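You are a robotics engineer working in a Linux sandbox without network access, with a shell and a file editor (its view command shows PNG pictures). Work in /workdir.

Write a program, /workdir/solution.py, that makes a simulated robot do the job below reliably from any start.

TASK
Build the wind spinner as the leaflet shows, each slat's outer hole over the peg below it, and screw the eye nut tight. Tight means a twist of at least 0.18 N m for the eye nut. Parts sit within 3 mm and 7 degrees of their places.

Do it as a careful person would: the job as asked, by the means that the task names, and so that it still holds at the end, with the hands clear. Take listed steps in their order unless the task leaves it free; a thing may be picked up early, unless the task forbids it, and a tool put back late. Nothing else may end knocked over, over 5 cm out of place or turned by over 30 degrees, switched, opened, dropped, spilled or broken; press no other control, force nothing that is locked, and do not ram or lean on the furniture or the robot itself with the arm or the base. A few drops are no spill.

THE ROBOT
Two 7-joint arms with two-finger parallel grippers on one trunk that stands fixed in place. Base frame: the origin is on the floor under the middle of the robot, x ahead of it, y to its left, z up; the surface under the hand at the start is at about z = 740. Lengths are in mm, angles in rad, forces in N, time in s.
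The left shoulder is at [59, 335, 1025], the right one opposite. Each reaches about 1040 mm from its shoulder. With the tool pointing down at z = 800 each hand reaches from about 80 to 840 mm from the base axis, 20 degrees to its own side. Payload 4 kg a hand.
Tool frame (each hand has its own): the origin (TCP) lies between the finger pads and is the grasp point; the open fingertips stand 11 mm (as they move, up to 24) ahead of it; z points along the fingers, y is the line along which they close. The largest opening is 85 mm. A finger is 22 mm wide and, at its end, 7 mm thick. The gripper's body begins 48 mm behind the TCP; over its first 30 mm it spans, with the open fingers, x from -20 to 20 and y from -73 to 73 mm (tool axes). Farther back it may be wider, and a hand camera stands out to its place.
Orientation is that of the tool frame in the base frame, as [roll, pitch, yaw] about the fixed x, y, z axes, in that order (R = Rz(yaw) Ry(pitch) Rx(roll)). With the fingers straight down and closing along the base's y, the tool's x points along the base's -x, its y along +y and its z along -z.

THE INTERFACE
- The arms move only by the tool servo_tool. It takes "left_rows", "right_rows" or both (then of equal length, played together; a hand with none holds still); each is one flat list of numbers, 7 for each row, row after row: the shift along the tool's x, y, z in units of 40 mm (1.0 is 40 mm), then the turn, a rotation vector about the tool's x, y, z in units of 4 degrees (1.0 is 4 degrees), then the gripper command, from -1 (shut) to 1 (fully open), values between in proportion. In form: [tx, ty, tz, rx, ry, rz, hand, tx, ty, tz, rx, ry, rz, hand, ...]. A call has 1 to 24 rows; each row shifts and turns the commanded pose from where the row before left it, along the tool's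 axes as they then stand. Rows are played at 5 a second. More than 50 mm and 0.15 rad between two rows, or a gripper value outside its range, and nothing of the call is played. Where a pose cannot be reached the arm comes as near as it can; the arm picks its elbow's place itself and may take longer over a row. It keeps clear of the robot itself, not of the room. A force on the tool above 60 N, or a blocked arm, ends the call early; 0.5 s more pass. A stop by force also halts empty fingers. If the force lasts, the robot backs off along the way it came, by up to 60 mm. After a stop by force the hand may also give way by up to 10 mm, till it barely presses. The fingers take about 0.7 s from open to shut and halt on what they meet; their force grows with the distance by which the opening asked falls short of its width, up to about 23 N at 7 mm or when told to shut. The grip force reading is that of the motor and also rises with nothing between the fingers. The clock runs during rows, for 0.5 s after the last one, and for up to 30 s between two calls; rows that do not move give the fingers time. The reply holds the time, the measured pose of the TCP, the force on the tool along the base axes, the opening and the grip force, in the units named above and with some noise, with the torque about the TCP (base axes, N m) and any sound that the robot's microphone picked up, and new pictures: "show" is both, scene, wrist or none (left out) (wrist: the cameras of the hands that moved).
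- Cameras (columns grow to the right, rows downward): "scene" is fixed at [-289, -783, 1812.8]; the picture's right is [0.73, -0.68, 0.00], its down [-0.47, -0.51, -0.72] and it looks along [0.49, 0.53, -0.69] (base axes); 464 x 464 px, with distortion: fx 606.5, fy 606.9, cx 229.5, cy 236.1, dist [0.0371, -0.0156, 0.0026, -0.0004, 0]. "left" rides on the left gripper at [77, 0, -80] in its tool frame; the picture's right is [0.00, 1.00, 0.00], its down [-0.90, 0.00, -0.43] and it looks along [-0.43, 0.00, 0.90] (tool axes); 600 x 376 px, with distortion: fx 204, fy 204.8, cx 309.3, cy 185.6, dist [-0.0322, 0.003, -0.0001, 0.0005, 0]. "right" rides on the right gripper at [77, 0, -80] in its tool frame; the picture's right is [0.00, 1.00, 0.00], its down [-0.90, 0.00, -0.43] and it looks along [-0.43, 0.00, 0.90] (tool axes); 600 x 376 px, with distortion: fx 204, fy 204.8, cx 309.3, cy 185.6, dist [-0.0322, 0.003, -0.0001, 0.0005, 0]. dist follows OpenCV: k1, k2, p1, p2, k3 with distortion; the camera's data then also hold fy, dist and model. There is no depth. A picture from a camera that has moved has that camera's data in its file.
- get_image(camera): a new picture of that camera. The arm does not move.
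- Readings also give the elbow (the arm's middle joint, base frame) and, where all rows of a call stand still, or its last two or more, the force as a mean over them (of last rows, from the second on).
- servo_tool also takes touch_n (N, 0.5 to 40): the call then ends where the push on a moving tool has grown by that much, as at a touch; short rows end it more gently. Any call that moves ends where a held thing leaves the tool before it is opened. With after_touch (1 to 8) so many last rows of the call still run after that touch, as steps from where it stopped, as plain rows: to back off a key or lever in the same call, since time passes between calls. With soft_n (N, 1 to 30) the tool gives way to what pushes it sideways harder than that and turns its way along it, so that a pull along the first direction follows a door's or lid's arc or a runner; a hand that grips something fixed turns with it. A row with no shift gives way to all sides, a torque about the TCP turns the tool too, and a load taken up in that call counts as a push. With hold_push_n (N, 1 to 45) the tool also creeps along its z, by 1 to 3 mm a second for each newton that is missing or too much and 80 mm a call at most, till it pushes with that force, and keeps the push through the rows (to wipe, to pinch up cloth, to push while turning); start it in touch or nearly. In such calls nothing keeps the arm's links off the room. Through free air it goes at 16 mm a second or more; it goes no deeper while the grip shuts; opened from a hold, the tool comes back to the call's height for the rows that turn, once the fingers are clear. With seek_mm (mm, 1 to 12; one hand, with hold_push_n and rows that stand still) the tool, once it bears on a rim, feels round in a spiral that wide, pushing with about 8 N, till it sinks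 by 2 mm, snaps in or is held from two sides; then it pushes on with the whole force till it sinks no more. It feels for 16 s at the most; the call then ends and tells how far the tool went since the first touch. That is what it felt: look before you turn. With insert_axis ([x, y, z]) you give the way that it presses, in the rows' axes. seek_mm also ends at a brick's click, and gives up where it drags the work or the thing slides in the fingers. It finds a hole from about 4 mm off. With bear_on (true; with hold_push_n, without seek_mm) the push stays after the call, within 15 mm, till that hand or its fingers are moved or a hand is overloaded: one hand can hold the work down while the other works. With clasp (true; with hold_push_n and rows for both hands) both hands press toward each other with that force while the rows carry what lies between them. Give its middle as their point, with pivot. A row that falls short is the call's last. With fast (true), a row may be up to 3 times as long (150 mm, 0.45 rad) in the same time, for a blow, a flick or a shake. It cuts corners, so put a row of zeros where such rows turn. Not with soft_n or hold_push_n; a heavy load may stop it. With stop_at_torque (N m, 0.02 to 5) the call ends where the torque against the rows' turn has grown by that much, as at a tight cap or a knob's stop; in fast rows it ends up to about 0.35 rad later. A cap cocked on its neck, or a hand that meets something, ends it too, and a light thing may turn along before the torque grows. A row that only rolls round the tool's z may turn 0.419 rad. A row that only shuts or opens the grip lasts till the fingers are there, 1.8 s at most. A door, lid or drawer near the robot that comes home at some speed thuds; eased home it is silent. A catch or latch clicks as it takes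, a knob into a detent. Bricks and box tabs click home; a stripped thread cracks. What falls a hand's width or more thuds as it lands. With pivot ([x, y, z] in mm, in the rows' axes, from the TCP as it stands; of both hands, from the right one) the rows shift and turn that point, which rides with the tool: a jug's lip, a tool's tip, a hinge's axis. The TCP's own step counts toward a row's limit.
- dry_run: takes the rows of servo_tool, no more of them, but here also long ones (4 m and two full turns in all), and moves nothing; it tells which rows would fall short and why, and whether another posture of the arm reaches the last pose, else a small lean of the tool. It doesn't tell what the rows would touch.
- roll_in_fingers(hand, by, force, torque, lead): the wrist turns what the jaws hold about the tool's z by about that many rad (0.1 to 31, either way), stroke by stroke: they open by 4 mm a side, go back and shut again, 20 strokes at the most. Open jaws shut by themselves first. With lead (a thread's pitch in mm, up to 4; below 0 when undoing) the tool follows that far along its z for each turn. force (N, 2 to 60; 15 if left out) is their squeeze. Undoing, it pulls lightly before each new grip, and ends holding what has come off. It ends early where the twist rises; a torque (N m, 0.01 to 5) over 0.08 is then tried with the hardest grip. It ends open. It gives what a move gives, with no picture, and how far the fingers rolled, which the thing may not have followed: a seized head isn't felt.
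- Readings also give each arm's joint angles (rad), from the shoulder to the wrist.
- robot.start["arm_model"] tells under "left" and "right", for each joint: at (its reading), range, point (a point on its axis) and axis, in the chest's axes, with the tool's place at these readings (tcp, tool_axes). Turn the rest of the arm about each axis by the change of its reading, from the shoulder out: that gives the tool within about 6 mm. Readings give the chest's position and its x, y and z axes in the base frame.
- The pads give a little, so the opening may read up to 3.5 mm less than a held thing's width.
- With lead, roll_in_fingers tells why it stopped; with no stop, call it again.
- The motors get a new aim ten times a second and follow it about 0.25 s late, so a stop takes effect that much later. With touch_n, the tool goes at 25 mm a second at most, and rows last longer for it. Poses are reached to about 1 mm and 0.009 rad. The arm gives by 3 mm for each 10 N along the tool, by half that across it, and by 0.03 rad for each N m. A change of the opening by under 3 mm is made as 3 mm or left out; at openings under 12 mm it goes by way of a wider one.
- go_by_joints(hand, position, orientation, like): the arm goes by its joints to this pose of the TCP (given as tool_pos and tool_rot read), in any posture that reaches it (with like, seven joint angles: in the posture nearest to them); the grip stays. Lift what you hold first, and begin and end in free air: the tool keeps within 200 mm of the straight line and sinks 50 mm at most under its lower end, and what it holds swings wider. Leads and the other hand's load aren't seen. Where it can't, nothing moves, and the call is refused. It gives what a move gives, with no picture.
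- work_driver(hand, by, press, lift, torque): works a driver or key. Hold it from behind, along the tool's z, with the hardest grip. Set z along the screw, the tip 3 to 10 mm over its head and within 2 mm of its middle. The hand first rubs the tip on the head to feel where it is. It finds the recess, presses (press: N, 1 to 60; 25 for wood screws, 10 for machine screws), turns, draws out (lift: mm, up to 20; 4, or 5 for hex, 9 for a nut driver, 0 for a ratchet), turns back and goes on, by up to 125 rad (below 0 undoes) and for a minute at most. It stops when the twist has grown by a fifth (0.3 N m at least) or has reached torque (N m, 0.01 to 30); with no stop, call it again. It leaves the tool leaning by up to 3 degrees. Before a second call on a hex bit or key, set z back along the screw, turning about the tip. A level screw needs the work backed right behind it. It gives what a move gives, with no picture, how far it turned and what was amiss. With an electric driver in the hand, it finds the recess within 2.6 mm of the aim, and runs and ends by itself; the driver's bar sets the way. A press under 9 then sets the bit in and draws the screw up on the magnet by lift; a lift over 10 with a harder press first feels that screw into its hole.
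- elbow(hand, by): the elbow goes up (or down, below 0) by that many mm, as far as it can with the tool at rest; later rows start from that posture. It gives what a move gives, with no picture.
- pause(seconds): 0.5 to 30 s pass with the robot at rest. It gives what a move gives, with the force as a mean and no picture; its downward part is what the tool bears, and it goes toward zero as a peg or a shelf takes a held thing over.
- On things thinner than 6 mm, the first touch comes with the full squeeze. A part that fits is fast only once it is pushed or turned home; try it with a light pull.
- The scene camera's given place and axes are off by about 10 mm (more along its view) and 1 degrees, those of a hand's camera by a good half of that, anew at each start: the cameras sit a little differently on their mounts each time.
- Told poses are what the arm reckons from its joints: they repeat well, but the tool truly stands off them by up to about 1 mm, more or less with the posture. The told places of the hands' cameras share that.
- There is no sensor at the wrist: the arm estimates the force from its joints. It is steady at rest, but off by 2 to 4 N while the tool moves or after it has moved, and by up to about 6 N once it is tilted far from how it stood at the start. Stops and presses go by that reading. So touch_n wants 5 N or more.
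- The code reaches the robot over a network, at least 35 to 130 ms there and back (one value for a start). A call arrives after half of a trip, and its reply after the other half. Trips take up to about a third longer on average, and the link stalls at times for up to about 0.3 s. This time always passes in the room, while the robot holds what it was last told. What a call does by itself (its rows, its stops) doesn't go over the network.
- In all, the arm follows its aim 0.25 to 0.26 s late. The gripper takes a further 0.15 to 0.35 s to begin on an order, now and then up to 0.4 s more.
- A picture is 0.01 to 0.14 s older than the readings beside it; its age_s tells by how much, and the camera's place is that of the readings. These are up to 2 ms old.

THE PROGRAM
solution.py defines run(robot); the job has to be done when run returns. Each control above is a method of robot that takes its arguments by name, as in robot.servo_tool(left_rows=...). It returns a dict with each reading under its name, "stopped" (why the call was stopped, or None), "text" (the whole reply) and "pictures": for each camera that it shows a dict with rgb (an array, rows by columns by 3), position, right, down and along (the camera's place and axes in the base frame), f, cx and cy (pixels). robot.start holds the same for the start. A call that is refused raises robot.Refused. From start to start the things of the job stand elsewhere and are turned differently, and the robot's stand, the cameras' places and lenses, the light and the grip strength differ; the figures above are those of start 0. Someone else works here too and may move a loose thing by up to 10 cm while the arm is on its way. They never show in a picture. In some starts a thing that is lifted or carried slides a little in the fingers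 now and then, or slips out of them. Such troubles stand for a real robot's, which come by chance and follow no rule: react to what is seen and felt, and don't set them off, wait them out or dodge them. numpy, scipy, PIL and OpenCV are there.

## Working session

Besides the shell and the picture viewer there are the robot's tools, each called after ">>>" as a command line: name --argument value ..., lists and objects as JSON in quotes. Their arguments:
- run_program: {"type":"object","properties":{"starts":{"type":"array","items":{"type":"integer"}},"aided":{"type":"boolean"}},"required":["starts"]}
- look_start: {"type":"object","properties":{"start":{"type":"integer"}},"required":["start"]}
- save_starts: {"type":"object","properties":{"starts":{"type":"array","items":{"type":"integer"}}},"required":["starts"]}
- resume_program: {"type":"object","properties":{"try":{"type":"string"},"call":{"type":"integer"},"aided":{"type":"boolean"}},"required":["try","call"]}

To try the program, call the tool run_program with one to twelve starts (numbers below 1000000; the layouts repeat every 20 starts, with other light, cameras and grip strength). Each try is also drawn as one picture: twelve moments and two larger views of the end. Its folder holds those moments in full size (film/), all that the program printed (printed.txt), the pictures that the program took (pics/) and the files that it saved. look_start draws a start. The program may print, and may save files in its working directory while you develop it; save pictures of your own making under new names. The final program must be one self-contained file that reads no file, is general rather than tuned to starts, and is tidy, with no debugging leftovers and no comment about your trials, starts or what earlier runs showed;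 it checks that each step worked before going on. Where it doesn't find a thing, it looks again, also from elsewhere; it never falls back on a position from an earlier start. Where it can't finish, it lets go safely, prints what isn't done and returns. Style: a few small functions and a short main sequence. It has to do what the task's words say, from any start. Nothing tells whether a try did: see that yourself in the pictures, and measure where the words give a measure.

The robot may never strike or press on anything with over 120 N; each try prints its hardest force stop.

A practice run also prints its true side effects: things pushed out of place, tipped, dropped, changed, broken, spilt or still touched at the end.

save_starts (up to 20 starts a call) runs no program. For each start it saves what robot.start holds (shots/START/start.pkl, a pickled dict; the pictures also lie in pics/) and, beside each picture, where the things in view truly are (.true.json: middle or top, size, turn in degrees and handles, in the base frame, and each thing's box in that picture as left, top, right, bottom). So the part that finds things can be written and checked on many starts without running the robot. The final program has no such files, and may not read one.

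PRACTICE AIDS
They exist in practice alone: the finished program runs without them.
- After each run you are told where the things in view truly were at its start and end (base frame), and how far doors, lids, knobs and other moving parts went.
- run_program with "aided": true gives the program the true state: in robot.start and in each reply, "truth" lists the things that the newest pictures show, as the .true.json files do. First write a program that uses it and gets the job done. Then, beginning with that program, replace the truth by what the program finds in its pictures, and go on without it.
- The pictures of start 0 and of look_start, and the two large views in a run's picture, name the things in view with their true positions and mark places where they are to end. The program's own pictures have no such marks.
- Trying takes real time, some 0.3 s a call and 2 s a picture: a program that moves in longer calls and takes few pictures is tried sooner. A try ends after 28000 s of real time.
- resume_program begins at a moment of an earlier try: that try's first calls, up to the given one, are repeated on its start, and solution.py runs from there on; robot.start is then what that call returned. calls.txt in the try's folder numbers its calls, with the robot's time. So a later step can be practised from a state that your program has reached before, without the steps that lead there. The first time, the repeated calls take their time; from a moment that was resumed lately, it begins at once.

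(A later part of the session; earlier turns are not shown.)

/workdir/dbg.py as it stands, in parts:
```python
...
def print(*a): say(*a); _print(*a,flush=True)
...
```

>>> run_program --starts '[400,401,402,403,404,405,406,407]'

```text
start 400: the program ran to its end; ended at 1532 s after 626 calls; force stops 0; side effects: none; picture: runs/048_start400/film.png
truly, at the start (base frame, mm): spinner rod middle [387.0, -35.0, 845.0], turned 86.0 degrees; blue slat middle [309.0, 307.0, 765.0], turned 113.0 degrees; green slat middle [266.0, -340.0, 765.0], turned 90.0 degrees; yellow slat middle [326.0, 170.0, 765.0], turned -90.0 degrees; orange slat middle [449.0, -449.0, 765.0], turned -10.0 degrees; red slat middle [386.0, 180.0, 765.0], turned 90.0 degrees; red slat middle [326.0, -340.0, 765.0], turned -90.0 degrees; orange slat middle [270.0, 174.0, 765.0], turned 81.0 degrees; yellow slat middle [506.0, -330.0, 765.0], turned 90.0 degrees; green slat middle [493.0, 251.0, 765.0], turned -48.0 degrees; blue slat middle [386.0, -320.0, 765.0], turned -90.0 degrees; pine bead middle [506.0, 120.0, 764.0], turned -90.0 degrees; eye nut middle [300.0, 26.0, 764.0], turned 140.0 degrees; wind spinner leaflet middle [648.0, -80.0, 873.0], turned -90.0 degrees; grey work board middle [386.0, -80.0, 747.0], turned -90.0 degrees
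truly, at the end (base frame, mm): spinner rod middle [385.0, -27.0, 845.0], turned 73.0 degrees; blue slat middle [385.0, -27.0, 904.0], turned 75.0 degrees; green slat middle [386.0, -27.0, 891.0], turned -125.0 degrees; yellow slat middle [386.0, -27.0, 813.0], turned 114.0 degrees; orange slat middle [385.0, -27.0, 865.0], turned -166.0 degrees; red slat middle [385.0, -27.0, 839.0], turned 154.0 degrees; red slat middle [385.0, -27.0, 852.0], turned -6.0 degrees; orange slat middle [386.0, -27.0, 826.0], turned -46.0 degrees; yellow slat middle [385.0, -27.0, 878.0], turned 34.0 degrees; green slat middle [386.0, -27.0, 800.0], turned -86.0 degrees; blue slat middle [386.0, -27.0, 787.0], turned 74.0 degrees; pine bead middle [385.0, -26.0, 916.0], turned 144.0 degrees; eye nut middle [385.0, -27.0, 947.0], turned -80.0 degrees
Trying again: the part has moved too far in the fingers.
Trying again: the part has slipped out of the fingers.
Trying again: the part has slipped out of the fingers.
The wind spinner is built and its eye nut is tight.

start 401: the program ran to its end; ended at 1325 s after 599 calls; force stops 0; side effects: none; picture: runs/048_start401/film.png
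truly, at the start (base frame, mm): spinner rod middle [425.0, -56.0, 845.0], turned 163.0 degrees; blue slat middle [576.0, 385.0, 750.0], turned 176.0 degrees; green slat middle [307.0, -261.0, 765.0], turned -82.0 degrees; yellow slat middle [376.0, 220.0, 765.0], turned -90.0 degrees; orange slat middle [501.0, -369.0, 765.0], turned 85.0 degrees; red slat middle [436.0, 230.0, 765.0], turned 90.0 degrees; red slat middle [376.0, -290.0, 765.0], turned -90.0 degrees; orange slat middle [294.0, 214.0, 765.0], turned 103.0 degrees; yellow slat middle [556.0, -280.0, 765.0], turned 90.0 degrees; green slat middle [495.0, 327.0, 765.0], turned 110.0 degrees; blue slat middle [436.0, -270.0, 765.0], turned -90.0 degrees; pine bead middle [556.0, 170.0, 764.0], turned -90.0 degrees; eye nut middle [313.0, 28.0, 764.0], turned 18.0 degrees; wind spinner leaflet middle [698.0, -30.0, 873.0], turned -90.0 degrees; grey work board middle [436.0, -30.0, 747.0], turned -90.0 degrees
truly, at the end (base frame, mm): spinner rod middle [424.0, -55.0, 845.0], turned 163.0 degrees; blue slat middle [423.0, -56.0, 904.0], turned 163.0 degrees; green slat middle [424.0, -56.0, 800.0], turned 3.0 degrees; yellow slat middle [423.0, -56.0, 878.0], turned 123.0 degrees; orange slat middle [423.0, -56.0, 865.0], turned -77.0 degrees; red slat middle [423.0, -56.0, 852.0], turned 83.0 degrees; red slat middle [424.0, -56.0, 839.0], turned -117.0 degrees; orange slat middle [424.0, -56.0, 826.0], turned 43.0 degrees; yellow slat middle [423.0, -56.0, 813.0], turned -157.0 degrees; green slat middle [423.0, -56.0, 891.0], turned -37.0 degrees; blue slat middle [424.0, -55.0, 787.0], turned 164.0 degrees; pine bead middle [423.0, -56.0, 916.0], turned 93.0 degrees; eye nut middle [424.0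, -55.0, 947.0], turned -80.0 degrees
Trying again: the part has slipped out of the fingers.
Trying again: the part has slipped out of the fingers.
The wind spinner is built and its eye nut is tight.

start 402: the program ran to its end; ended at 1313 s after 591 calls; force stops 0; side effects: none; picture: runs/048_start402/film.png
truly, at the start (base frame, mm): spinner rod middle [430.0, -29.0, 845.0], turned 142.0 degrees; blue slat middle [456.0, 395.0, 747.0], turned -178.0 degrees; green slat middle [361.0, -248.0, 765.0], turned 145.0 degrees; yellow slat middle [426.0, 220.0, 765.0], turned -90.0 degrees; orange slat middle [546.0, -346.0, 765.0], turned -99.0 degrees; red slat middle [614.0, 380.0, 764.0], turned 94.0 degrees; red slat middle [442.0, -292.0, 765.0], turned -90.0 degrees; orange slat middle [354.0, 256.0, 765.0], turned -84.0 degrees; yellow slat middle [606.0, -280.0, 765.0], turned 90.0 degrees; green slat middle [546.0, 210.0, 765.0], turned -90.0 degrees; blue slat middle [486.0, -270.0, 765.0], turned -90.0 degrees; pine bead middle [606.0, 170.0, 764.0], turned -90.0 degrees; eye nut middle [568.0, 62.0, 764.0], turned 10.0 degrees; grey work board middle [486.0, -30.0, 747.0], turned -90.0 degrees; wind spinner leaflet middle [748.0, -30.0, 873.0], turned -90.0 degrees
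truly, at the end (base frame, mm): spinner rod middle [432.0, -24.0, 845.0], turned 133.0 degrees; blue slat middle [433.0, -24.0, 904.0], turned 133.0 degrees; green slat middle [432.0, -24.0, 800.0], turned -28.0 degrees; yellow slat middle [432.0, -24.0, 813.0], turned 172.0 degrees; orange slat middle [433.0, -24.0, 865.0], turned -107.0 degrees; red slat middle [433.0, -24.0, 852.0], turned 52.0 degrees; red slat middle [432.0, -24.0, 839.0], turned -148.0 degrees; orange slat middle [432.0, -24.0, 826.0], turned 12.0 degrees; yellow slat middle [433.0, -24.0, 878.0], turned 93.0 degrees; green slat middle [433.0, -24.0, 891.0], turned -67.0 degrees; blue slat middle [432.0, -24.0, 787.0], turned 133.0 degrees; pine bead middle [432.0, -24.0, 916.0], turned -117.0 degrees; eye nut middle [432.0, -24.0, 947.0], turned -103.0 degrees
Trying again: the part has slipped out of the fingers.
The wind spinner is built and its eye nut is tight.

start 403: the program ran to its end; ended at 1440 s after 586 calls; force stops 0; side effects: none; picture: runs/048_start403/film.png
truly, at the start (base frame, mm): spinner rod middle [399.0, 192.0, 845.0], turned -173.0 degrees; blue slat middle [460.0, 432.0, 765.0], turned 47.0 degrees; green slat middle [266.0, -190.0, 765.0], turned 90.0 degrees; yellow slat middle [386.0, 315.0, 765.0], turned 127.0 degrees; orange slat middle [441.0, -173.0, 765.0], turned 84.0 degrees; red slat middle [566.0, 436.0, 750.0], turned -84.0 degrees; red slat middle [326.0, -190.0, 765.0], turned -90.0 degrees; orange slat middle [250.0, 287.0, 765.0], turned 81.0 degrees; yellow slat middle [506.0, -180.0, 765.0], turned 90.0 degrees; green slat middle [290.0, 430.0, 765.0], turned -163.0 degrees; blue slat middle [386.0, -170.0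, 765.0], turned -90.0 degrees; pine bead middle [506.0, 270.0, 764.0], turned -90.0 degrees; eye nut middle [222.0, 158.0, 757.0], turned -76.0 degrees; grey work board middle [386.0, 70.0, 747.0], turned -90.0 degrees; wind spinner leaflet middle [648.0, 70.0, 873.0], turned -90.0 degrees
truly, at the end (base frame, mm): spinner rod middle [403.0, 190.0, 845.0], turned 163.0 degrees; blue slat middle [402.0, 190.0, 787.0], turned 163.0 degrees; green slat middle [403.0, 189.0, 891.0], turned -37.0 degrees; yellow slat middle [402.0, 189.0, 813.0], turned -157.0 degrees; orange slat middle [402.0, 189.0, 865.0], turned -77.0 degrees; red slat middle [403.0, 189.0, 839.0], turned -117.0 degrees; red slat middle [402.0, 189.0, 852.0], turned 83.0 degrees; orange slat middle [402.0, 189.0, 826.0], turned 43.0 degrees; yellow slat middle [402.0, 190.0, 878.0], turned 122.0 degrees; green slat middle [402.0, 189.0, 800.0], turned 3.0 degrees; blue slat middle [403.0, 189.0, 904.0], turned 163.0 degrees; pine bead middle [403.0, 190.0, 916.0], turned 48.0 degrees; eye nut middle [403.0, 190.0, 947.0], turned -59.0 degrees
Trying again: the green part is not where it was.
The wind spinner is built and its eye nut is tight.

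start 404: the program ran to its end; ended at 1017 s after 465 calls; force stops 0; side effects: none; picture: runs/048_start404/film.png
truly, at the start (base frame, mm): spinner rod middle [427.0, 16.0, 845.0], turned 5.0 degrees; blue slat middle [474.0, 376.0, 764.0], turned -145.0 degrees; green slat middle [316.0, -290.0, 765.0], turned 90.0 degrees; yellow slat middle [384.0, 245.0, 765.0], turned -117.0 degrees; orange slat middle [496.0, -300.0, 765.0], turned -90.0 degrees; red slat middle [602.0, 316.0, 764.0], turned 70.0 degrees; red slat middle [376.0, -290.0, 765.0], turned -90.0 degrees; orange slat middle [316.0, 240.0, 765.0], turned -90.0 degrees; yellow slat middle [556.0, -280.0, 765.0], turned 90.0 degrees; green slat middle [496.0, 210.0, 765.0], turned -90.0 degrees; blue slat middle [428.0, -353.0, 765.0], turned 97.0 degrees; pine bead middle [556.0, 170.0, 764.0], turned -90.0 degrees; eye nut middle [335.0, 32.0, 764.0], turned 169.0 degrees; grey work board middle [436.0, -30.0, 747.0], turned -90.0 degrees; wind spinner leaflet middle [698.0, -30.0, 873.0], turned -90.0 degrees
truly, at the end (base frame, mm): spinner rod middle [430.0, 10.0, 845.0], turned -9.0 degrees; blue slat middle [430.0, 9.0, 787.0], turned -9.0 degrees; green slat middle [430.0, 9.0, 891.0], turned 150.0 degrees; yellow slat middle [430.0, 9.0, 813.0], turned 31.0 degrees; orange slat middle [430.0, 10.0, 865.0], turned 111.0 degrees; red slat middle [430.0, 10.0, 852.0], turned -89.0 degrees; red slat middle [430.0, 10.0, 839.0], turned 71.0 degrees; orange slat middle [430.0, 9.0, 826.0], turned -129.0 degrees; yellow slat middle [430.0, 10.0, 878.0], turned -50.0 degrees; green slat middle [431.0, 9.0, 800.0], turned -169.0 degrees; blue slat middle [430.0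, 10.0, 904.0], turned -9.0 degrees; pine bead middle [431.0, 10.0, 916.0], turned 101.0 degrees; eye nut middle [430.0, 10.0, 947.0], turned -57.0 degrees
The wind spinner is built and its eye nut is tight.

start 405: the program ran to its end; ended at 1092 s after 512 calls; force stops 0; side effects: none; picture: runs/048_start405/film.png
truly, at the start (base frame, mm): spinner rod middle [516.0, -80.0, 845.0], turned -90.0 degrees; blue slat middle [636.0, 246.0, 765.0], turned -123.0 degrees; green slat middle [378.0, -300.0, 765.0], turned 97.0 degrees; yellow slat middle [561.0, 338.0, 750.0], turned -178.0 degrees; orange slat middle [546.0, -350.0, 765.0], turned -90.0 degrees; red slat middle [426.0, 139.0, 765.0], turned 92.0 degrees; red slat middle [426.0, -340.0, 765.0], turned -90.0 degrees; orange slat middle [366.0, 190.0, 765.0], turned -90.0 degrees; yellow slat middle [606.0, -330.0, 765.0], turned 90.0 degrees; green slat middle [545.0, 203.0, 765.0], turned -111.0 degrees; blue slat middle [486.0, -320.0, 765.0], turned -90.0 degrees; pine bead middle [606.0, 120.0, 764.0], turned -90.0 degrees; eye nut middle [421.0, -45.0, 764.0], turned -32.0 degrees; grey work board middle [486.0, -80.0, 747.0], turned -90.0 degrees; wind spinner leaflet middle [748.0, -80.0, 873.0], turned -90.0 degrees
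truly, at the end (base frame, mm): spinner rod middle [517.0, -79.0, 845.0], turned -90.0 degrees; blue slat middle [517.0, -78.0, 904.0], turned -89.0 degrees; green slat middle [517.0, -78.0, 800.0], turned 110.0 degrees; yellow slat middle [518.0, -79.0, 878.0], turned -129.0 degrees; orange slat middle [517.0, -79.0, 826.0], turned 150.0 degrees; red slat middle [517.0, -79.0, 839.0], turned -10.0 degrees; red slat middle [517.0, -79.0, 852.0], turned -170.0 degrees; orange slat middle [517.0, -79.0, 865.0], turned 30.0 degrees; yellow slat middle [517.0, -79.0, 813.0], turned -50.0 degrees; green slat middle [517.0, -78.0, 891.0], turned 71.0 degrees; blue slat middle [517.0, -79.0, 787.0], turned -90.0 degrees; pine bead middle [517.0, -78.0, 916.0], turned 16.0 degrees; eye nut middle [517.0, -79.0, 947.0], turned 93.0 degrees; scrap tray middle [508.0, 810.0, 752.0], turned -90.0 degrees
The wind spinner is built and its eye nut is tight.

start 406: the program ran to its end; ended at 1166 s after 529 calls; force stops 0; side effects: none; picture: runs/048_start406/film.png
truly, at the start (base frame, mm): spinner rod middle [434.0, -115.0, 845.0], turned -33.0 degrees; blue slat middle [572.0, 349.0, 750.0], turned -9.0 degrees; green slat middle [351.0, -361.0, 765.0], turned -93.0 degrees; yellow slat middle [426.0, 170.0, 765.0], turned -90.0 degrees; orange slat middle [546.0, -350.0, 765.0], turned -90.0 degrees; red slat middle [486.0, 180.0, 765.0], turned 90.0 degrees; red slat middle [414.0, -302.0, 765.0], turned 83.0 degrees; orange slat middle [376.0, 219.0, 765.0], turned -91.0 degrees; yellow slat middle [606.0, -330.0, 765.0], turned 90.0 degrees; green slat middle [652.0, 293.0, 764.0], turned 175.0 degrees; blue slat middle [495.0, -344.0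, 765.0], turned -79.0 degrees; pine bead middle [606.0, 120.0, 764.0], turned -90.0 degrees; eye nut middle [409.0, -21.0, 764.0], turned 149.0 degrees; grey work board middle [486.0, -80.0, 747.0], turned -90.0 degrees; wind spinner leaflet middle [748.0, -80.0, 873.0], turned -90.0 degrees
truly, at the end (base frame, mm): spinner rod middle [438.0, -111.0, 845.0], turned -43.0 degrees; blue slat middle [438.0, -112.0, 904.0], turned -43.0 degrees; green slat middle [438.0, -111.0, 800.0], turned 157.0 degrees; yellow slat middle [438.0, -112.0, 878.0], turned -83.0 degrees; orange slat middle [439.0, -112.0, 826.0], turned -163.0 degrees; red slat middle [438.0, -112.0, 852.0], turned -123.0 degrees; red slat middle [439.0, -112.0, 839.0], turned 37.0 degrees; orange slat middle [438.0, -112.0, 865.0], turned 77.0 degrees; yellow slat middle [438.0, -111.0, 813.0], turned -3.0 degrees; green slat middle [438.0, -112.0, 891.0], turned 117.0 degrees; blue slat middle [438.0, -111.0, 787.0], turned -43.0 degrees; pine bead middle [438.0, -112.0, 916.0], turned 73.0 degrees; eye nut middle [438.0, -111.0, 947.0], turned -174.0 degrees; scrap tray middle [508.0, 810.0, 752.0], turned -90.0 degrees
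Trying again: the fingers did not close on the blue part.
The wind spinner is built and its eye nut is tight.

start 407: the program ran to its end; ended at 1900 s after 735 calls; force stops 0; side effects: none; picture: runs/048_start407/film.png
truly, at the start (base frame, mm): spinner rod middle [377.0, 29.0, 845.0], turned -10.0 degrees; blue slat middle [501.0, 311.0, 765.0], turned -46.0 degrees; green slat middle [316.0, -240.0, 765.0], turned 90.0 degrees; yellow slat middle [376.0, 270.0, 765.0], turned -90.0 degrees; orange slat middle [496.0, -250.0, 765.0], turned -90.0 degrees; red slat middle [436.0, 280.0, 765.0], turned 90.0 degrees; red slat middle [376.0, -240.0, 765.0], turned -90.0 degrees; orange slat middle [316.0, 313.0, 765.0], turned -76.0 degrees; yellow slat middle [542.0, -278.0, 765.0], turned 89.0 degrees; green slat middle [471.0, 411.0, 765.0], turned -5.0 degrees; blue slat middle [436.0, -220.0, 765.0], turned -90.0 degrees; pine bead middle [556.0, 220.0, 764.0], turned -90.0 degrees; eye nut middle [441.0, -103.0, 764.0], turned 34.0 degrees; wind spinner leaflet middle [698.0, 20.0, 873.0], turned -90.0 degrees; grey work board middle [436.0, 20.0, 747.0], turned -90.0 degrees
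truly, at the end (base frame, mm): green slat middle [384.0, 23.0, 800.0], turned 174.0 degrees; yellow slat middle [384.0, 23.0, 813.0], turned 15.0 degrees; orange slat middle [384.0, 23.0, 865.0], turned 95.0 degrees; red slat middle [384.0, 23.0, 839.0], turned 55.0 degrees; red slat middle [385.0, 23.0, 852.0], turned -105.0 degrees; orange slat middle [385.0, 23.0, 826.0], turned -145.0 degrees; yellow slat middle [385.0, 23.0, 878.0], turned -65.0 degrees; green slat middle [384.0, 23.0, 891.0], turned 135.0 degrees; blue slat middle [384.0, 23.0, 904.0], turned -25.0 degrees; pine bead middle [384.0, 24.0, 916.0], turned -93.0 degrees; eye nut middle [384.0, 23.0, 947.0], turned -34.0 degrees
Trying again: the blue part is not where it was.
Trying again: the part has slipped out of the fingers.
Trying again: the part has slipped out of the fingers.
Trying again: the part has slipped out of the fingers.
Trying again: the part has slipped out of the fingers.
Trying again: the part has slipped out of the fingers.
The wind spinner is built and its eye nut is tight.
```

View /workdir/runs/048_start407/film.png

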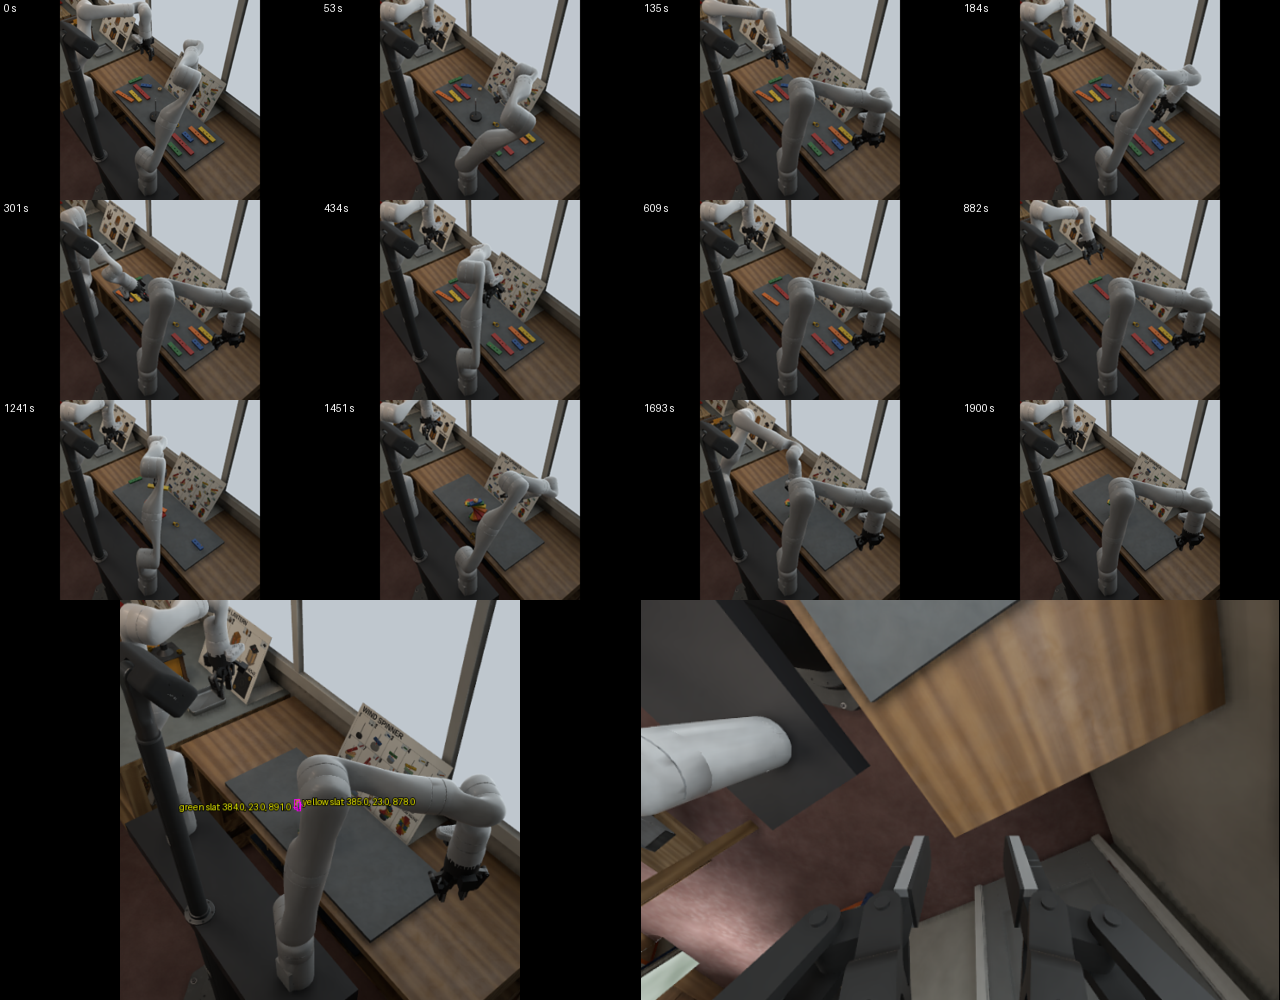

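```bash
cd /workdir; ls runs/048_start407 runs/048_start407/film; for s in 400 401 402 403 404 405 406 407; do echo "$s: $(grep -c go_by runs/048_start$s/calls.txt) swings; $(tail -1 runs/048_start$s/calls.txt)"; done; df -h /workdir | tail -1
```

```text
runs/048_start407:
calls.txt
film
film.png
pics
printed.txt
solution.py

runs/048_start407/film:
00_0s.png
01_53s.png
02_135s.png
03_184s.png
04_301s.png
05_434s.png
06_609s.png
07_882s.png
08_1241s.png
09_1451s.png
10_1693s.png
11_1900s.png
400: 110 swings; 623 1531.7 s go_by_joints
401: 90 swings; 598 1324.6 s go_by_joints
402: 84 swings; 591 1313.1 s go_by_joints
403: 92 swings; 583 1440.2 s go_by_joints
404: 58 swings; 462 1016.6 s go_by_joints
405: 59 swings; 507 1092.3 s go_by_joints
406: 71 swings; 525 1165.6 s go_by_joints
407: 166 swings; 732 1899.5 s go_by_joints
/dev/vda        252G  8.4G   73G  11% /
```

```bash
cd /workdir && ls runs/048_start407/pics/*.png | wc -l; ls runs/048_start407/pics/*.png | tail -8; python - <<'E'
import glob,cv2,numpy as np
f=sorted(glob.glob('runs/048_start407/pics/*.png'))
im=[cv2.imread(x) for x in f[-4:]]
s=cv2.imread('runs/048_start407/film/09_1451s.png'); print(s.shape)
top=np.vstack([np.hstack(im[:2]),np.hstack(im[2:])])
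h,w=s.shape[:2]; c=s[int(h*.42):int(h*.68),int(w*.27):int(w*.53)]
cv2.imwrite('my/z.png',np.hstack([top,cv2.resize(c,(500,752),interpolation=cv2.INTER_CUBIC)]))
E
```

```text
166
runs/048_start407/pics/647_right.png
runs/048_start407/pics/656_left.png
runs/048_start407/pics/670_left.png
runs/048_start407/pics/674_left.png
runs/048_start407/pics/684_left.png
runs/048_start407/pics/686_left.png
runs/048_start407/pics/698_left.png
runs/048_start407/pics/702_left.png
(400, 640, 3)
```

View /workdir/my/z.png

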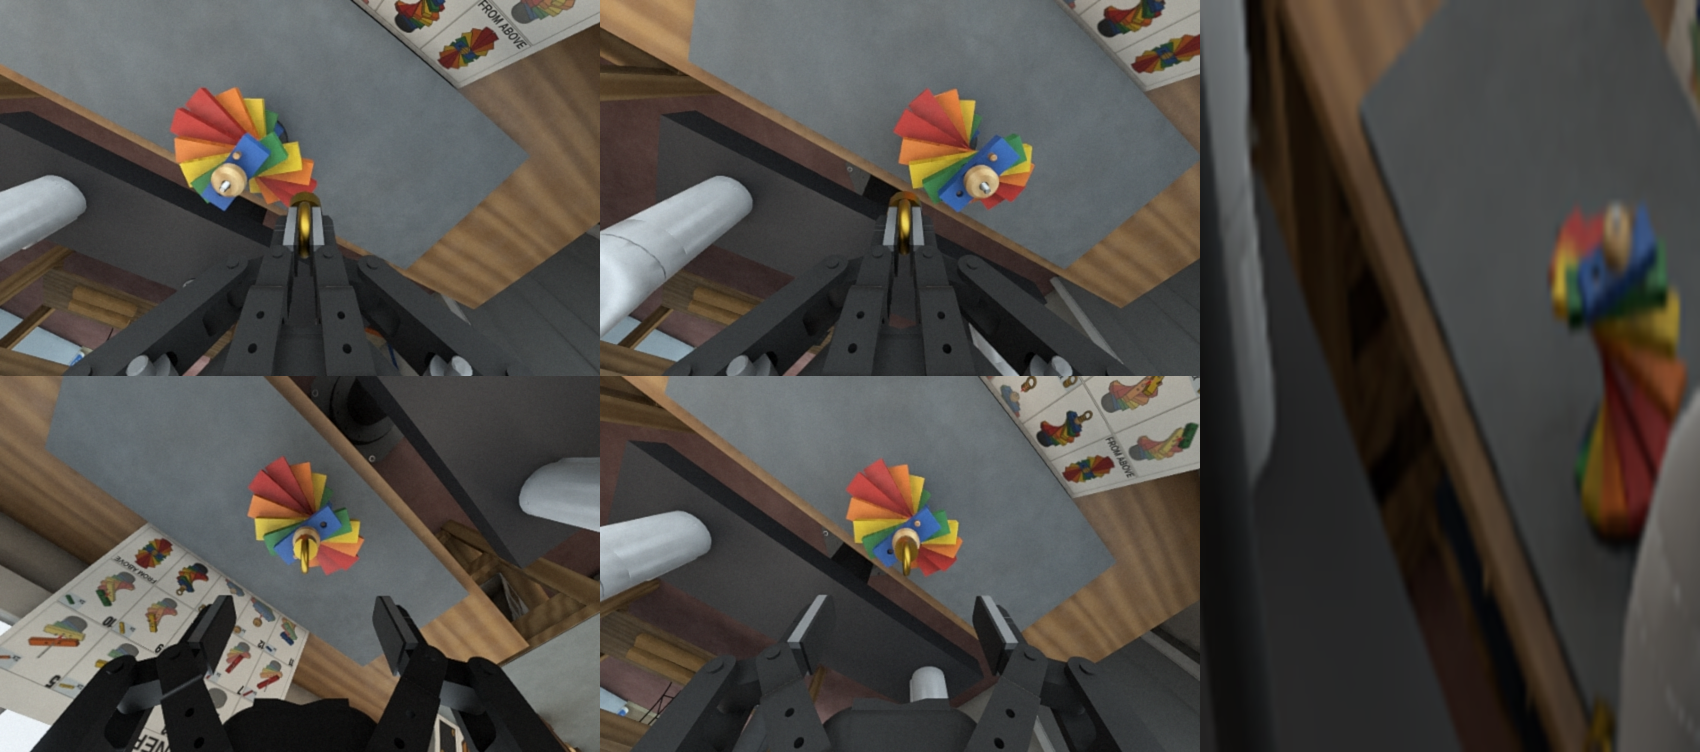

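>>> run_program --starts '[408,409,410,411,412,413,414,415]'

```text
start 408: the program ran to its end; ended at 1273 s after 545 calls; force stops 0; side effects: none; picture: runs/049_start408/film.png
truly, at the start (base frame, mm): spinner rod middle [408.0, 119.0, 845.0], turned 81.0 degrees; blue slat middle [511.0, 443.0, 765.0], turned 139.0 degrees; green slat middle [266.0, -190.0, 765.0], turned 90.0 degrees; yellow slat middle [349.0, 464.0, 765.0], turned 177.0 degrees; orange slat middle [446.0, -200.0, 765.0], turned -90.0 degrees; red slat middle [334.0, 291.0, 765.0], turned 98.0 degrees; red slat middle [326.0, -190.0, 765.0], turned -90.0 degrees; orange slat middle [266.0, 340.0, 765.0], turned -90.0 degrees; yellow slat middle [496.0, -208.0, 765.0], turned -86.0 degrees; green slat middle [446.0, 310.0, 765.0], turned -90.0 degrees; blue slat middle [380.0, -197.0, 765.0], turned 93.0 degrees; pine bead middle [506.0, 270.0, 764.0], turned -90.0 degrees; eye nut middle [502.0, 23.0, 764.0], turned -74.0 degrees; grey work board middle [386.0, 70.0, 747.0], turned -90.0 degrees; wind spinner leaflet middle [648.0, 70.0, 873.0], turned -90.0 degrees
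truly, at the end (base frame, mm): spinner rod middle [409.0, 112.0, 845.0], turned 64.0 degrees; blue slat middle [409.0, 113.0, 904.0], turned 64.0 degrees; green slat middle [409.0, 113.0, 891.0], turned -136.0 degrees; yellow slat middle [409.0, 112.0, 878.0], turned 24.0 degrees; orange slat middle [409.0, 112.0, 865.0], turned -176.0 degrees; red slat middle [409.0, 112.0, 839.0], turned 145.0 degrees; red slat middle [409.0, 112.0, 852.0], turned -16.0 degrees; orange slat middle [409.0, 112.0, 826.0], turned -56.0 degrees; yellow slat middle [409.0, 112.0, 813.0], turned 104.0 degrees; green slat middle [409.0, 112.0, 800.0], turned -96.0 degrees; blue slat middle [409.0, 112.0, 787.0], turned 64.0 degrees; pine bead middle [409.0, 113.0, 916.0], turned 174.0 degrees; eye nut middle [409.0, 112.0, 947.0], turned -108.0 degrees
Trying again: the part has slipped out of the fingers.
The wind spinner is built and its eye nut is tight.

start 409: the program ran to its end; ended at 1091 s after 488 calls; force stops 0; side effects: none; picture: runs/049_start409/film.png
truly, at the start (base frame, mm): spinner rod middle [458.0, -29.0, 845.0], turned 116.0 degrees; blue slat middle [633.0, 173.0, 765.0], turned 179.0 degrees; green slat middle [366.0, -340.0, 765.0], turned 90.0 degrees; yellow slat middle [429.0, 316.0, 765.0], turned -96.0 degrees; orange slat middle [546.0, -350.0, 765.0], turned -90.0 degrees; red slat middle [486.0, 180.0, 765.0], turned 90.0 degrees; red slat middle [426.0, -340.0, 765.0], turned -90.0 degrees; orange slat middle [386.0, 150.0, 765.0], turned 57.0 degrees; yellow slat middle [606.0, -330.0, 765.0], turned 90.0 degrees; green slat middle [531.0, 288.0, 765.0], turned 91.0 degrees; blue slat middle [479.0, -343.0, 765.0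], turned 96.0 degrees; pine bead middle [606.0, 120.0, 764.0], turned -90.0 degrees; eye nut middle [322.0, -160.0, 757.0], turned -71.0 degrees; grey work board middle [486.0, -80.0, 747.0], turned -90.0 degrees; wind spinner leaflet middle [748.0, -80.0, 873.0], turned -90.0 degrees
truly, at the end (base frame, mm): spinner rod middle [457.0, -26.0, 845.0], turned 120.0 degrees; blue slat middle [457.0, -27.0, 787.0], turned 120.0 degrees; green slat middle [457.0, -27.0, 800.0], turned -41.0 degrees; yellow slat middle [457.0, -27.0, 878.0], turned 79.0 degrees; orange slat middle [457.0, -27.0, 865.0], turned -121.0 degrees; red slat middle [457.0, -27.0, 839.0], turned -160.0 degrees; red slat middle [457.0, -27.0, 852.0], turned 40.0 degrees; orange slat middle [457.0, -27.0, 826.0], turned -1.0 degrees; yellow slat middle [457.0, -27.0, 813.0], turned 159.0 degrees; green slat middle [457.0, -27.0, 891.0], turned -80.0 degrees; blue slat middle [457.0, -27.0, 904.0], turned 120.0 degrees; pine bead middle [457.0, -27.0, 916.0], turned 49.0 degrees; eye nut middle [457.0, -26.0, 947.0], turned 150.0 degrees; scrap tray middle [508.0, 810.0, 752.0], turned -90.0 degrees
The wind spinner is built and its eye nut is tight.

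start 410: the program ran to its end; ended at 3460 s after 1024 calls; force stops 0; side effects: none; picture: runs/049_start410/film.png
truly, at the start (base frame, mm): spinner rod middle [397.0, 34.0, 845.0], turned 28.0 degrees; blue slat middle [613.0, 463.0, 750.0], turned -85.0 degrees; green slat middle [301.0, -283.0, 765.0], turned 73.0 degrees; yellow slat middle [376.0, 320.0, 765.0], turned -90.0 degrees; orange slat middle [496.0, -200.0, 765.0], turned -90.0 degrees; red slat middle [469.0, 474.0, 765.0], turned 153.0 degrees; red slat middle [376.0, -190.0, 765.0], turned -90.0 degrees; orange slat middle [316.0, 340.0, 765.0], turned -90.0 degrees; yellow slat middle [556.0, -180.0, 765.0], turned 90.0 degrees; green slat middle [551.0, 350.0, 765.0], turned -120.0 degrees; blue slat middle [442.0, -210.0, 765.0], turned 104.0 degrees; pine bead middle [556.0, 270.0, 764.0], turned -90.0 degrees; eye nut middle [509.0, -22.0, 764.0], turned 122.0 degrees; grey work board middle [436.0, 70.0, 747.0], turned -90.0 degrees; wind spinner leaflet middle [698.0, 70.0, 873.0], turned -90.0 degrees
truly, at the end (base frame, mm): spinner rod middle [397.0, 33.0, 845.0], turned 28.0 degrees; blue slat middle [728.0, 412.0, 750.0], turned -59.0 degrees; green slat middle [397.0, 32.0, 800.0], turned -133.0 degrees; yellow slat middle [397.0, 32.0, 878.0], turned -12.0 degrees; orange slat middle [396.0, 33.0, 826.0], turned -92.0 degrees; red slat middle [397.0, 32.0, 852.0], turned -52.0 degrees; red slat middle [396.0, 32.0, 839.0], turned 108.0 degrees; orange slat middle [397.0, 32.0, 865.0], turned 148.0 degrees; yellow slat middle [397.0, 33.0, 813.0], turned 68.0 degrees; green slat middle [397.0, 32.0, 891.0], turned -172.0 degrees; blue slat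 middle [397.0, 32.0, 787.0], turned 28.0 degrees; pine bead middle [556.0, 270.0, 764.0], turned -90.0 degrees; eye nut middle [476.0, 230.0, 777.0], turned -134.0 degrees
Trying again: the part does not sink to its place.
Trying again: the part has slipped out of the fingers.
Trying again: no hand can get at the blue part.
Trying again: no hand can get at the blue part.
Trying again: no hand can get at the blue part.
Trying again: no hand can get at the blue part.
Trying again: no hand can get at the blue part.
Trying again: no hand can get at the blue part.
Trying again: no hand can get at the blue part.
Trying again: no hand can get at the blue part.
Trying again: no hand can get at the blue part.
Stopped: too much went wrong. Not done: blue, bead, nut.

start 411: the program ran to its end; ended at 1669 s after 730 calls; force stops 0; side effects: none; picture: runs/049_start411/film.png
truly, at the start (base frame, mm): spinner rod middle [397.0, 135.0, 845.0], turned 75.0 degrees; blue slat middle [558.0, 374.0, 761.0], turned 178.0 degrees; green slat middle [249.0, -180.0, 765.0], turned -84.0 degrees; yellow slat middle [319.0, 307.0, 765.0], turned -90.0 degrees; orange slat middle [442.0, -213.0, 765.0], turned -90.0 degrees; red slat middle [379.0, 317.0, 765.0], turned 90.0 degrees; red slat middle [321.0, -203.0, 765.0], turned -90.0 degrees; orange slat middle [259.0, 326.0, 765.0], turned -90.0 degrees; yellow slat middle [501.0, -192.0, 765.0], turned 90.0 degrees; green slat middle [439.0, 297.0, 765.0], turned -90.0 degrees; blue slat middle [381.0, -183.0, 765.0], turned -90.0 degrees; pine bead middle [499.0, 258.0, 764.0], turned -90.0 degrees; eye nut middle [266.0, 115.0, 764.0], turned 5.0 degrees; grey work board middle [380.0, 57.0,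 747.0], turned -90.0 degrees; wind spinner leaflet middle [648.0, 70.0, 873.0], turned -90.0 degrees
truly, at the end (base frame, mm): spinner rod middle [399.0, 135.0, 845.0], turned 65.0 degrees; blue slat middle [399.0, 135.0, 787.0], turned 65.0 degrees; green slat middle [399.0, 135.0, 891.0], turned -136.0 degrees; yellow slat middle [399.0, 135.0, 813.0], turned 105.0 degrees; orange slat middle [399.0, 135.0, 865.0], turned -175.0 degrees; red slat middle [399.0, 135.0, 839.0], turned 145.0 degrees; red slat middle [399.0, 135.0, 852.0], turned -16.0 degrees; orange slat middle [398.0, 135.0, 826.0], turned -55.0 degrees; yellow slat middle [398.0, 135.0, 878.0], turned 24.0 degrees; green slat middle [399.0, 135.0, 800.0], turned -95.0 degrees; blue slat middle [399.0, 135.0, 904.0], turned 65.0 degrees; pine bead middle [399.0, 135.0, 916.0], turned -73.0 degrees; eye nut middle [399.0, 135.0, 947.0], turned -71.0 degrees
Trying again: the hole does not meet the rod.
Trying again: the part has slipped out of the fingers.
Trying again: the part has slipped out of the fingers.
Trying again: the hole does not meet the rod.
The wind spinner is built and its eye nut is tight.

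start 412: the program ran to its end; ended at 1408 s after 594 calls; force stops 0; side effects: none; picture: runs/049_start412/film.png
truly, at the start (base frame, mm): spinner rod middle [486.0, 169.0, 845.0], turned 145.0 degrees; blue slat middle [603.0, 441.0, 761.0], turned -100.0 degrees; green slat middle [357.0, -267.0, 765.0], turned -86.0 degrees; yellow slat middle [383.0, 269.0, 765.0], turned 10.0 degrees; orange slat middle [539.0, -246.0, 765.0], turned -90.0 degrees; red slat middle [489.0, 328.0, 765.0], turned -91.0 degrees; red slat middle [431.0, -263.0, 765.0], turned -92.0 degrees; orange slat middle [533.0, 408.0, 765.0], turned 92.0 degrees; yellow slat middle [618.0, -301.0, 765.0], turned -87.0 degrees; green slat middle [631.0, 271.0, 765.0], turned -1.0 degrees; blue slat middle [480.0, -216.0, 765.0], turned -90.0 degrees; pine bead middle [603.0, 223.0, 764.0], turned -90.0 degrees; eye nut middle [433.0, -39.0, 764.0], turned 157.0 degrees; grey work board middle [481.0, 24.0, 747.0], turned -90.0 degrees; wind spinner leaflet middle [748.0, 20.0, 873.0], turned -90.0 degrees
truly, at the end (base frame, mm): spinner rod middle [487.0, 170.0, 845.0], turned 140.0 degrees; blue slat middle [487.0, 170.0, 787.0], turned 140.0 degrees; green slat middle [487.0, 170.0, 891.0], turned -61.0 degrees; yellow slat middle [487.0, 169.0, 813.0], turned 179.0 degrees; orange slat middle [487.0, 169.0, 865.0], turned -101.0 degrees; red slat middle [487.0, 169.0, 839.0], turned -141.0 degrees; red slat middle [487.0, 169.0, 852.0], turned 59.0 degrees; orange slat middle [487.0, 169.0, 826.0], turned 19.0 degrees; yellow slat middle [487.0, 169.0, 878.0], turned 99.0 degrees; green slat middle [487.0, 170.0, 800.0], turned -21.0 degrees;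 blue slat middle [487.0, 170.0, 904.0], turned 139.0 degrees; pine bead middle [486.0, 170.0, 916.0], turned -155.0 degrees; eye nut middle [487.0, 170.0, 947.0], turned 44.0 degrees
The wind spinner is built and its eye nut is tight.

start 413: the program ran to its end; ended at 1088 s after 498 calls; force stops 0; side effects: none; picture: runs/049_start413/film.png
truly, at the start (base frame, mm): spinner rod middle [411.0, 112.0, 845.0], turned -149.0 degrees; blue slat middle [518.0, 305.0, 765.0], turned 12.0 degrees; green slat middle [256.0, -288.0, 765.0], turned -94.0 degrees; yellow slat middle [330.0, 294.0, 765.0], turned 92.0 degrees; orange slat middle [446.0, -250.0, 765.0], turned -90.0 degrees; red slat middle [386.0, 280.0, 765.0], turned 90.0 degrees; red slat middle [326.0, -240.0, 765.0], turned -90.0 degrees; orange slat middle [266.0, 290.0, 765.0], turned -90.0 degrees; yellow slat middle [506.0, -230.0, 765.0], turned 90.0 degrees; green slat middle [459.0, 409.0, 765.0], turned 95.0 degrees; blue slat middle [389.0, -205.0, 765.0], turned 71.0 degrees; pine bead middle [506.0, 220.0, 764.0], turned -90.0 degrees; eye nut middle [255.0, 36.0, 764.0], turned 118.0 degrees; grey work board middle [386.0, 20.0, 747.0], turned -90.0 degrees; wind spinner leaflet middle [648.0, 20.0, 873.0], turned -90.0 degrees
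truly, at the end (base frame, mm): spinner rod middle [415.0, 108.0, 845.0], turned -166.0 degrees; blue slat middle [415.0, 108.0, 787.0], turned -166.0 degrees; green slat middle [415.0, 108.0, 891.0], turned -6.0 degrees; yellow slat middle [415.0, 108.0, 813.0], turned -126.0 degrees; orange slat middle [415.0, 108.0, 865.0], turned -46.0 degrees; red slat middle [415.0, 108.0, 839.0], turned -85.0 degrees; red slat middle [415.0, 108.0, 852.0], turned 114.0 degrees; orange slat middle [415.0, 108.0, 826.0], turned 74.0 degrees; yellow slat middle [415.0, 108.0, 878.0], turned 154.0 degrees; green slat middle [415.0, 108.0, 800.0], turned 34.0 degrees; blue slat middle [415.0, 109.0, 904.0], turned -166.0 degrees; pine bead middle [415.0, 108.0, 916.0], turned 169.0 degrees; eye nut middle [415.0, 108.0, 947.0], turned -112.0 degrees
The wind spinner is built and its eye nut is tight.

start 414: the program ran to its end; ended at 1071 s after 481 calls; force stops 0; side effects: none; picture: runs/049_start414/film.png
truly, at the start (base frame, mm): spinner rod middle [410.0, 20.0, 845.0], turned 11.0 degrees; blue slat middle [559.0, 405.0, 759.0], turned -82.0 degrees; green slat middle [316.0, -290.0, 765.0], turned 90.0 degrees; yellow slat middle [376.0, 220.0, 765.0], turned -90.0 degrees; orange slat middle [532.0, -387.0, 765.0], turned -179.0 degrees; red slat middle [436.0, 230.0, 765.0], turned 90.0 degrees; red slat middle [376.0, -290.0, 765.0], turned -90.0 degrees; orange slat middle [319.0, 318.0, 765.0], turned -93.0 degrees; yellow slat middle [556.0, -280.0, 765.0], turned 90.0 degrees; green slat middle [521.0, 268.0, 765.0], turned -97.0 degrees; blue slat middle [436.0, -270.0, 765.0], turned -90.0 degrees; pine bead middle [556.0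, 170.0, 764.0], turned -90.0 degrees; eye nut middle [488.0, 109.0, 764.0], turned -130.0 degrees; grey work board middle [436.0, -30.0, 747.0], turned -90.0 degrees; wind spinner leaflet middle [698.0, -30.0, 873.0], turned -90.0 degrees
truly, at the end (base frame, mm): spinner rod middle [414.0, 19.0, 845.0], turned 3.0 degrees; blue slat middle [413.0, 19.0, 904.0], turned 3.0 degrees; green slat middle [413.0, 19.0, 891.0], turned 163.0 degrees; yellow slat middle [414.0, 19.0, 813.0], turned 42.0 degrees; orange slat middle [413.0, 19.0, 865.0], turned 122.0 degrees; red slat middle [414.0, 19.0, 839.0], turned 82.0 degrees; red slat middle [414.0, 19.0, 852.0], turned -78.0 degrees; orange slat middle [413.0, 19.0, 826.0], turned -118.0 degrees; yellow slat middle [413.0, 20.0, 878.0], turned -37.0 degrees; green slat middle [414.0, 19.0, 800.0], turned -158.0 degrees; blue slat middle [414.0, 19.0, 787.0], turned 2.0 degrees; pine bead middle [413.0, 19.0, 916.0], turned 113.0 degrees; eye nut middle [414.0, 19.0, 947.0], turned -165.0 degrees
The wind spinner is built and its eye nut is tight.

start 415: the program ran to its end; ended at 1246 s after 537 calls; force stops 0; side effects: none; picture: runs/049_start415/film.png
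truly, at the start (base frame, mm): spinner rod middle [344.0, -55.0, 845.0], turned -7.0 degrees; blue slat middle [534.0, 340.0, 765.0], turned 83.0 degrees; green slat middle [266.0, -290.0, 765.0], turned 90.0 degrees; yellow slat middle [326.0, 220.0, 765.0], turned -90.0 degrees; orange slat middle [446.0, -300.0, 765.0], turned -90.0 degrees; red slat middle [386.0, 230.0, 765.0], turned 90.0 degrees; red slat middle [326.0, -290.0, 765.0], turned -90.0 degrees; orange slat middle [266.0, 240.0, 765.0], turned -90.0 degrees; yellow slat middle [513.0, -377.0, 765.0], turned -108.0 degrees; green slat middle [452.0, 339.0, 765.0], turned -81.0 degrees; blue slat middle [386.0, -270.0, 765.0], turned -90.0 degrees; pine bead middle [506.0, 170.0, 764.0], turned -90.0 degrees; eye nut middle [222.0, 58.0, 757.0], turned -111.0 degrees; wind spinner leaflet middle [648.0, -30.0, 873.0], turned -90.0 degrees; grey work board middle [386.0, -30.0, 747.0], turned -90.0 degrees
truly, at the end (base frame, mm): spinner rod middle [345.0, -50.0, 845.0], turned -14.0 degrees; blue slat middle [344.0, -50.0, 904.0], turned -13.0 degrees; green slat middle [345.0, -50.0, 800.0], turned -174.0 degrees; yellow slat middle [344.0, -50.0, 813.0], turned 27.0 degrees; orange slat middle [345.0, -50.0, 826.0], turned -133.0 degrees; red slat middle [345.0, -50.0, 852.0], turned -93.0 degrees; red slat middle [345.0, -50.0, 839.0], turned 67.0 degrees; orange slat middle [344.0, -50.0, 865.0], turned 107.0 degrees; yellow slat middle [345.0, -50.0, 878.0], turned -53.0 degrees; green slat middle [345.0, -50.0, 891.0], turned 147.0 degrees; pine bead middle [344.0, -50.0, 916.0], turned 65.0 degrees; eye nut middle [345.0, -50.0, 947.0], turned -97.0 degrees
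Trying again: the part has slipped out of the fingers.
The wind spinner is built and its eye nut is tight.
```

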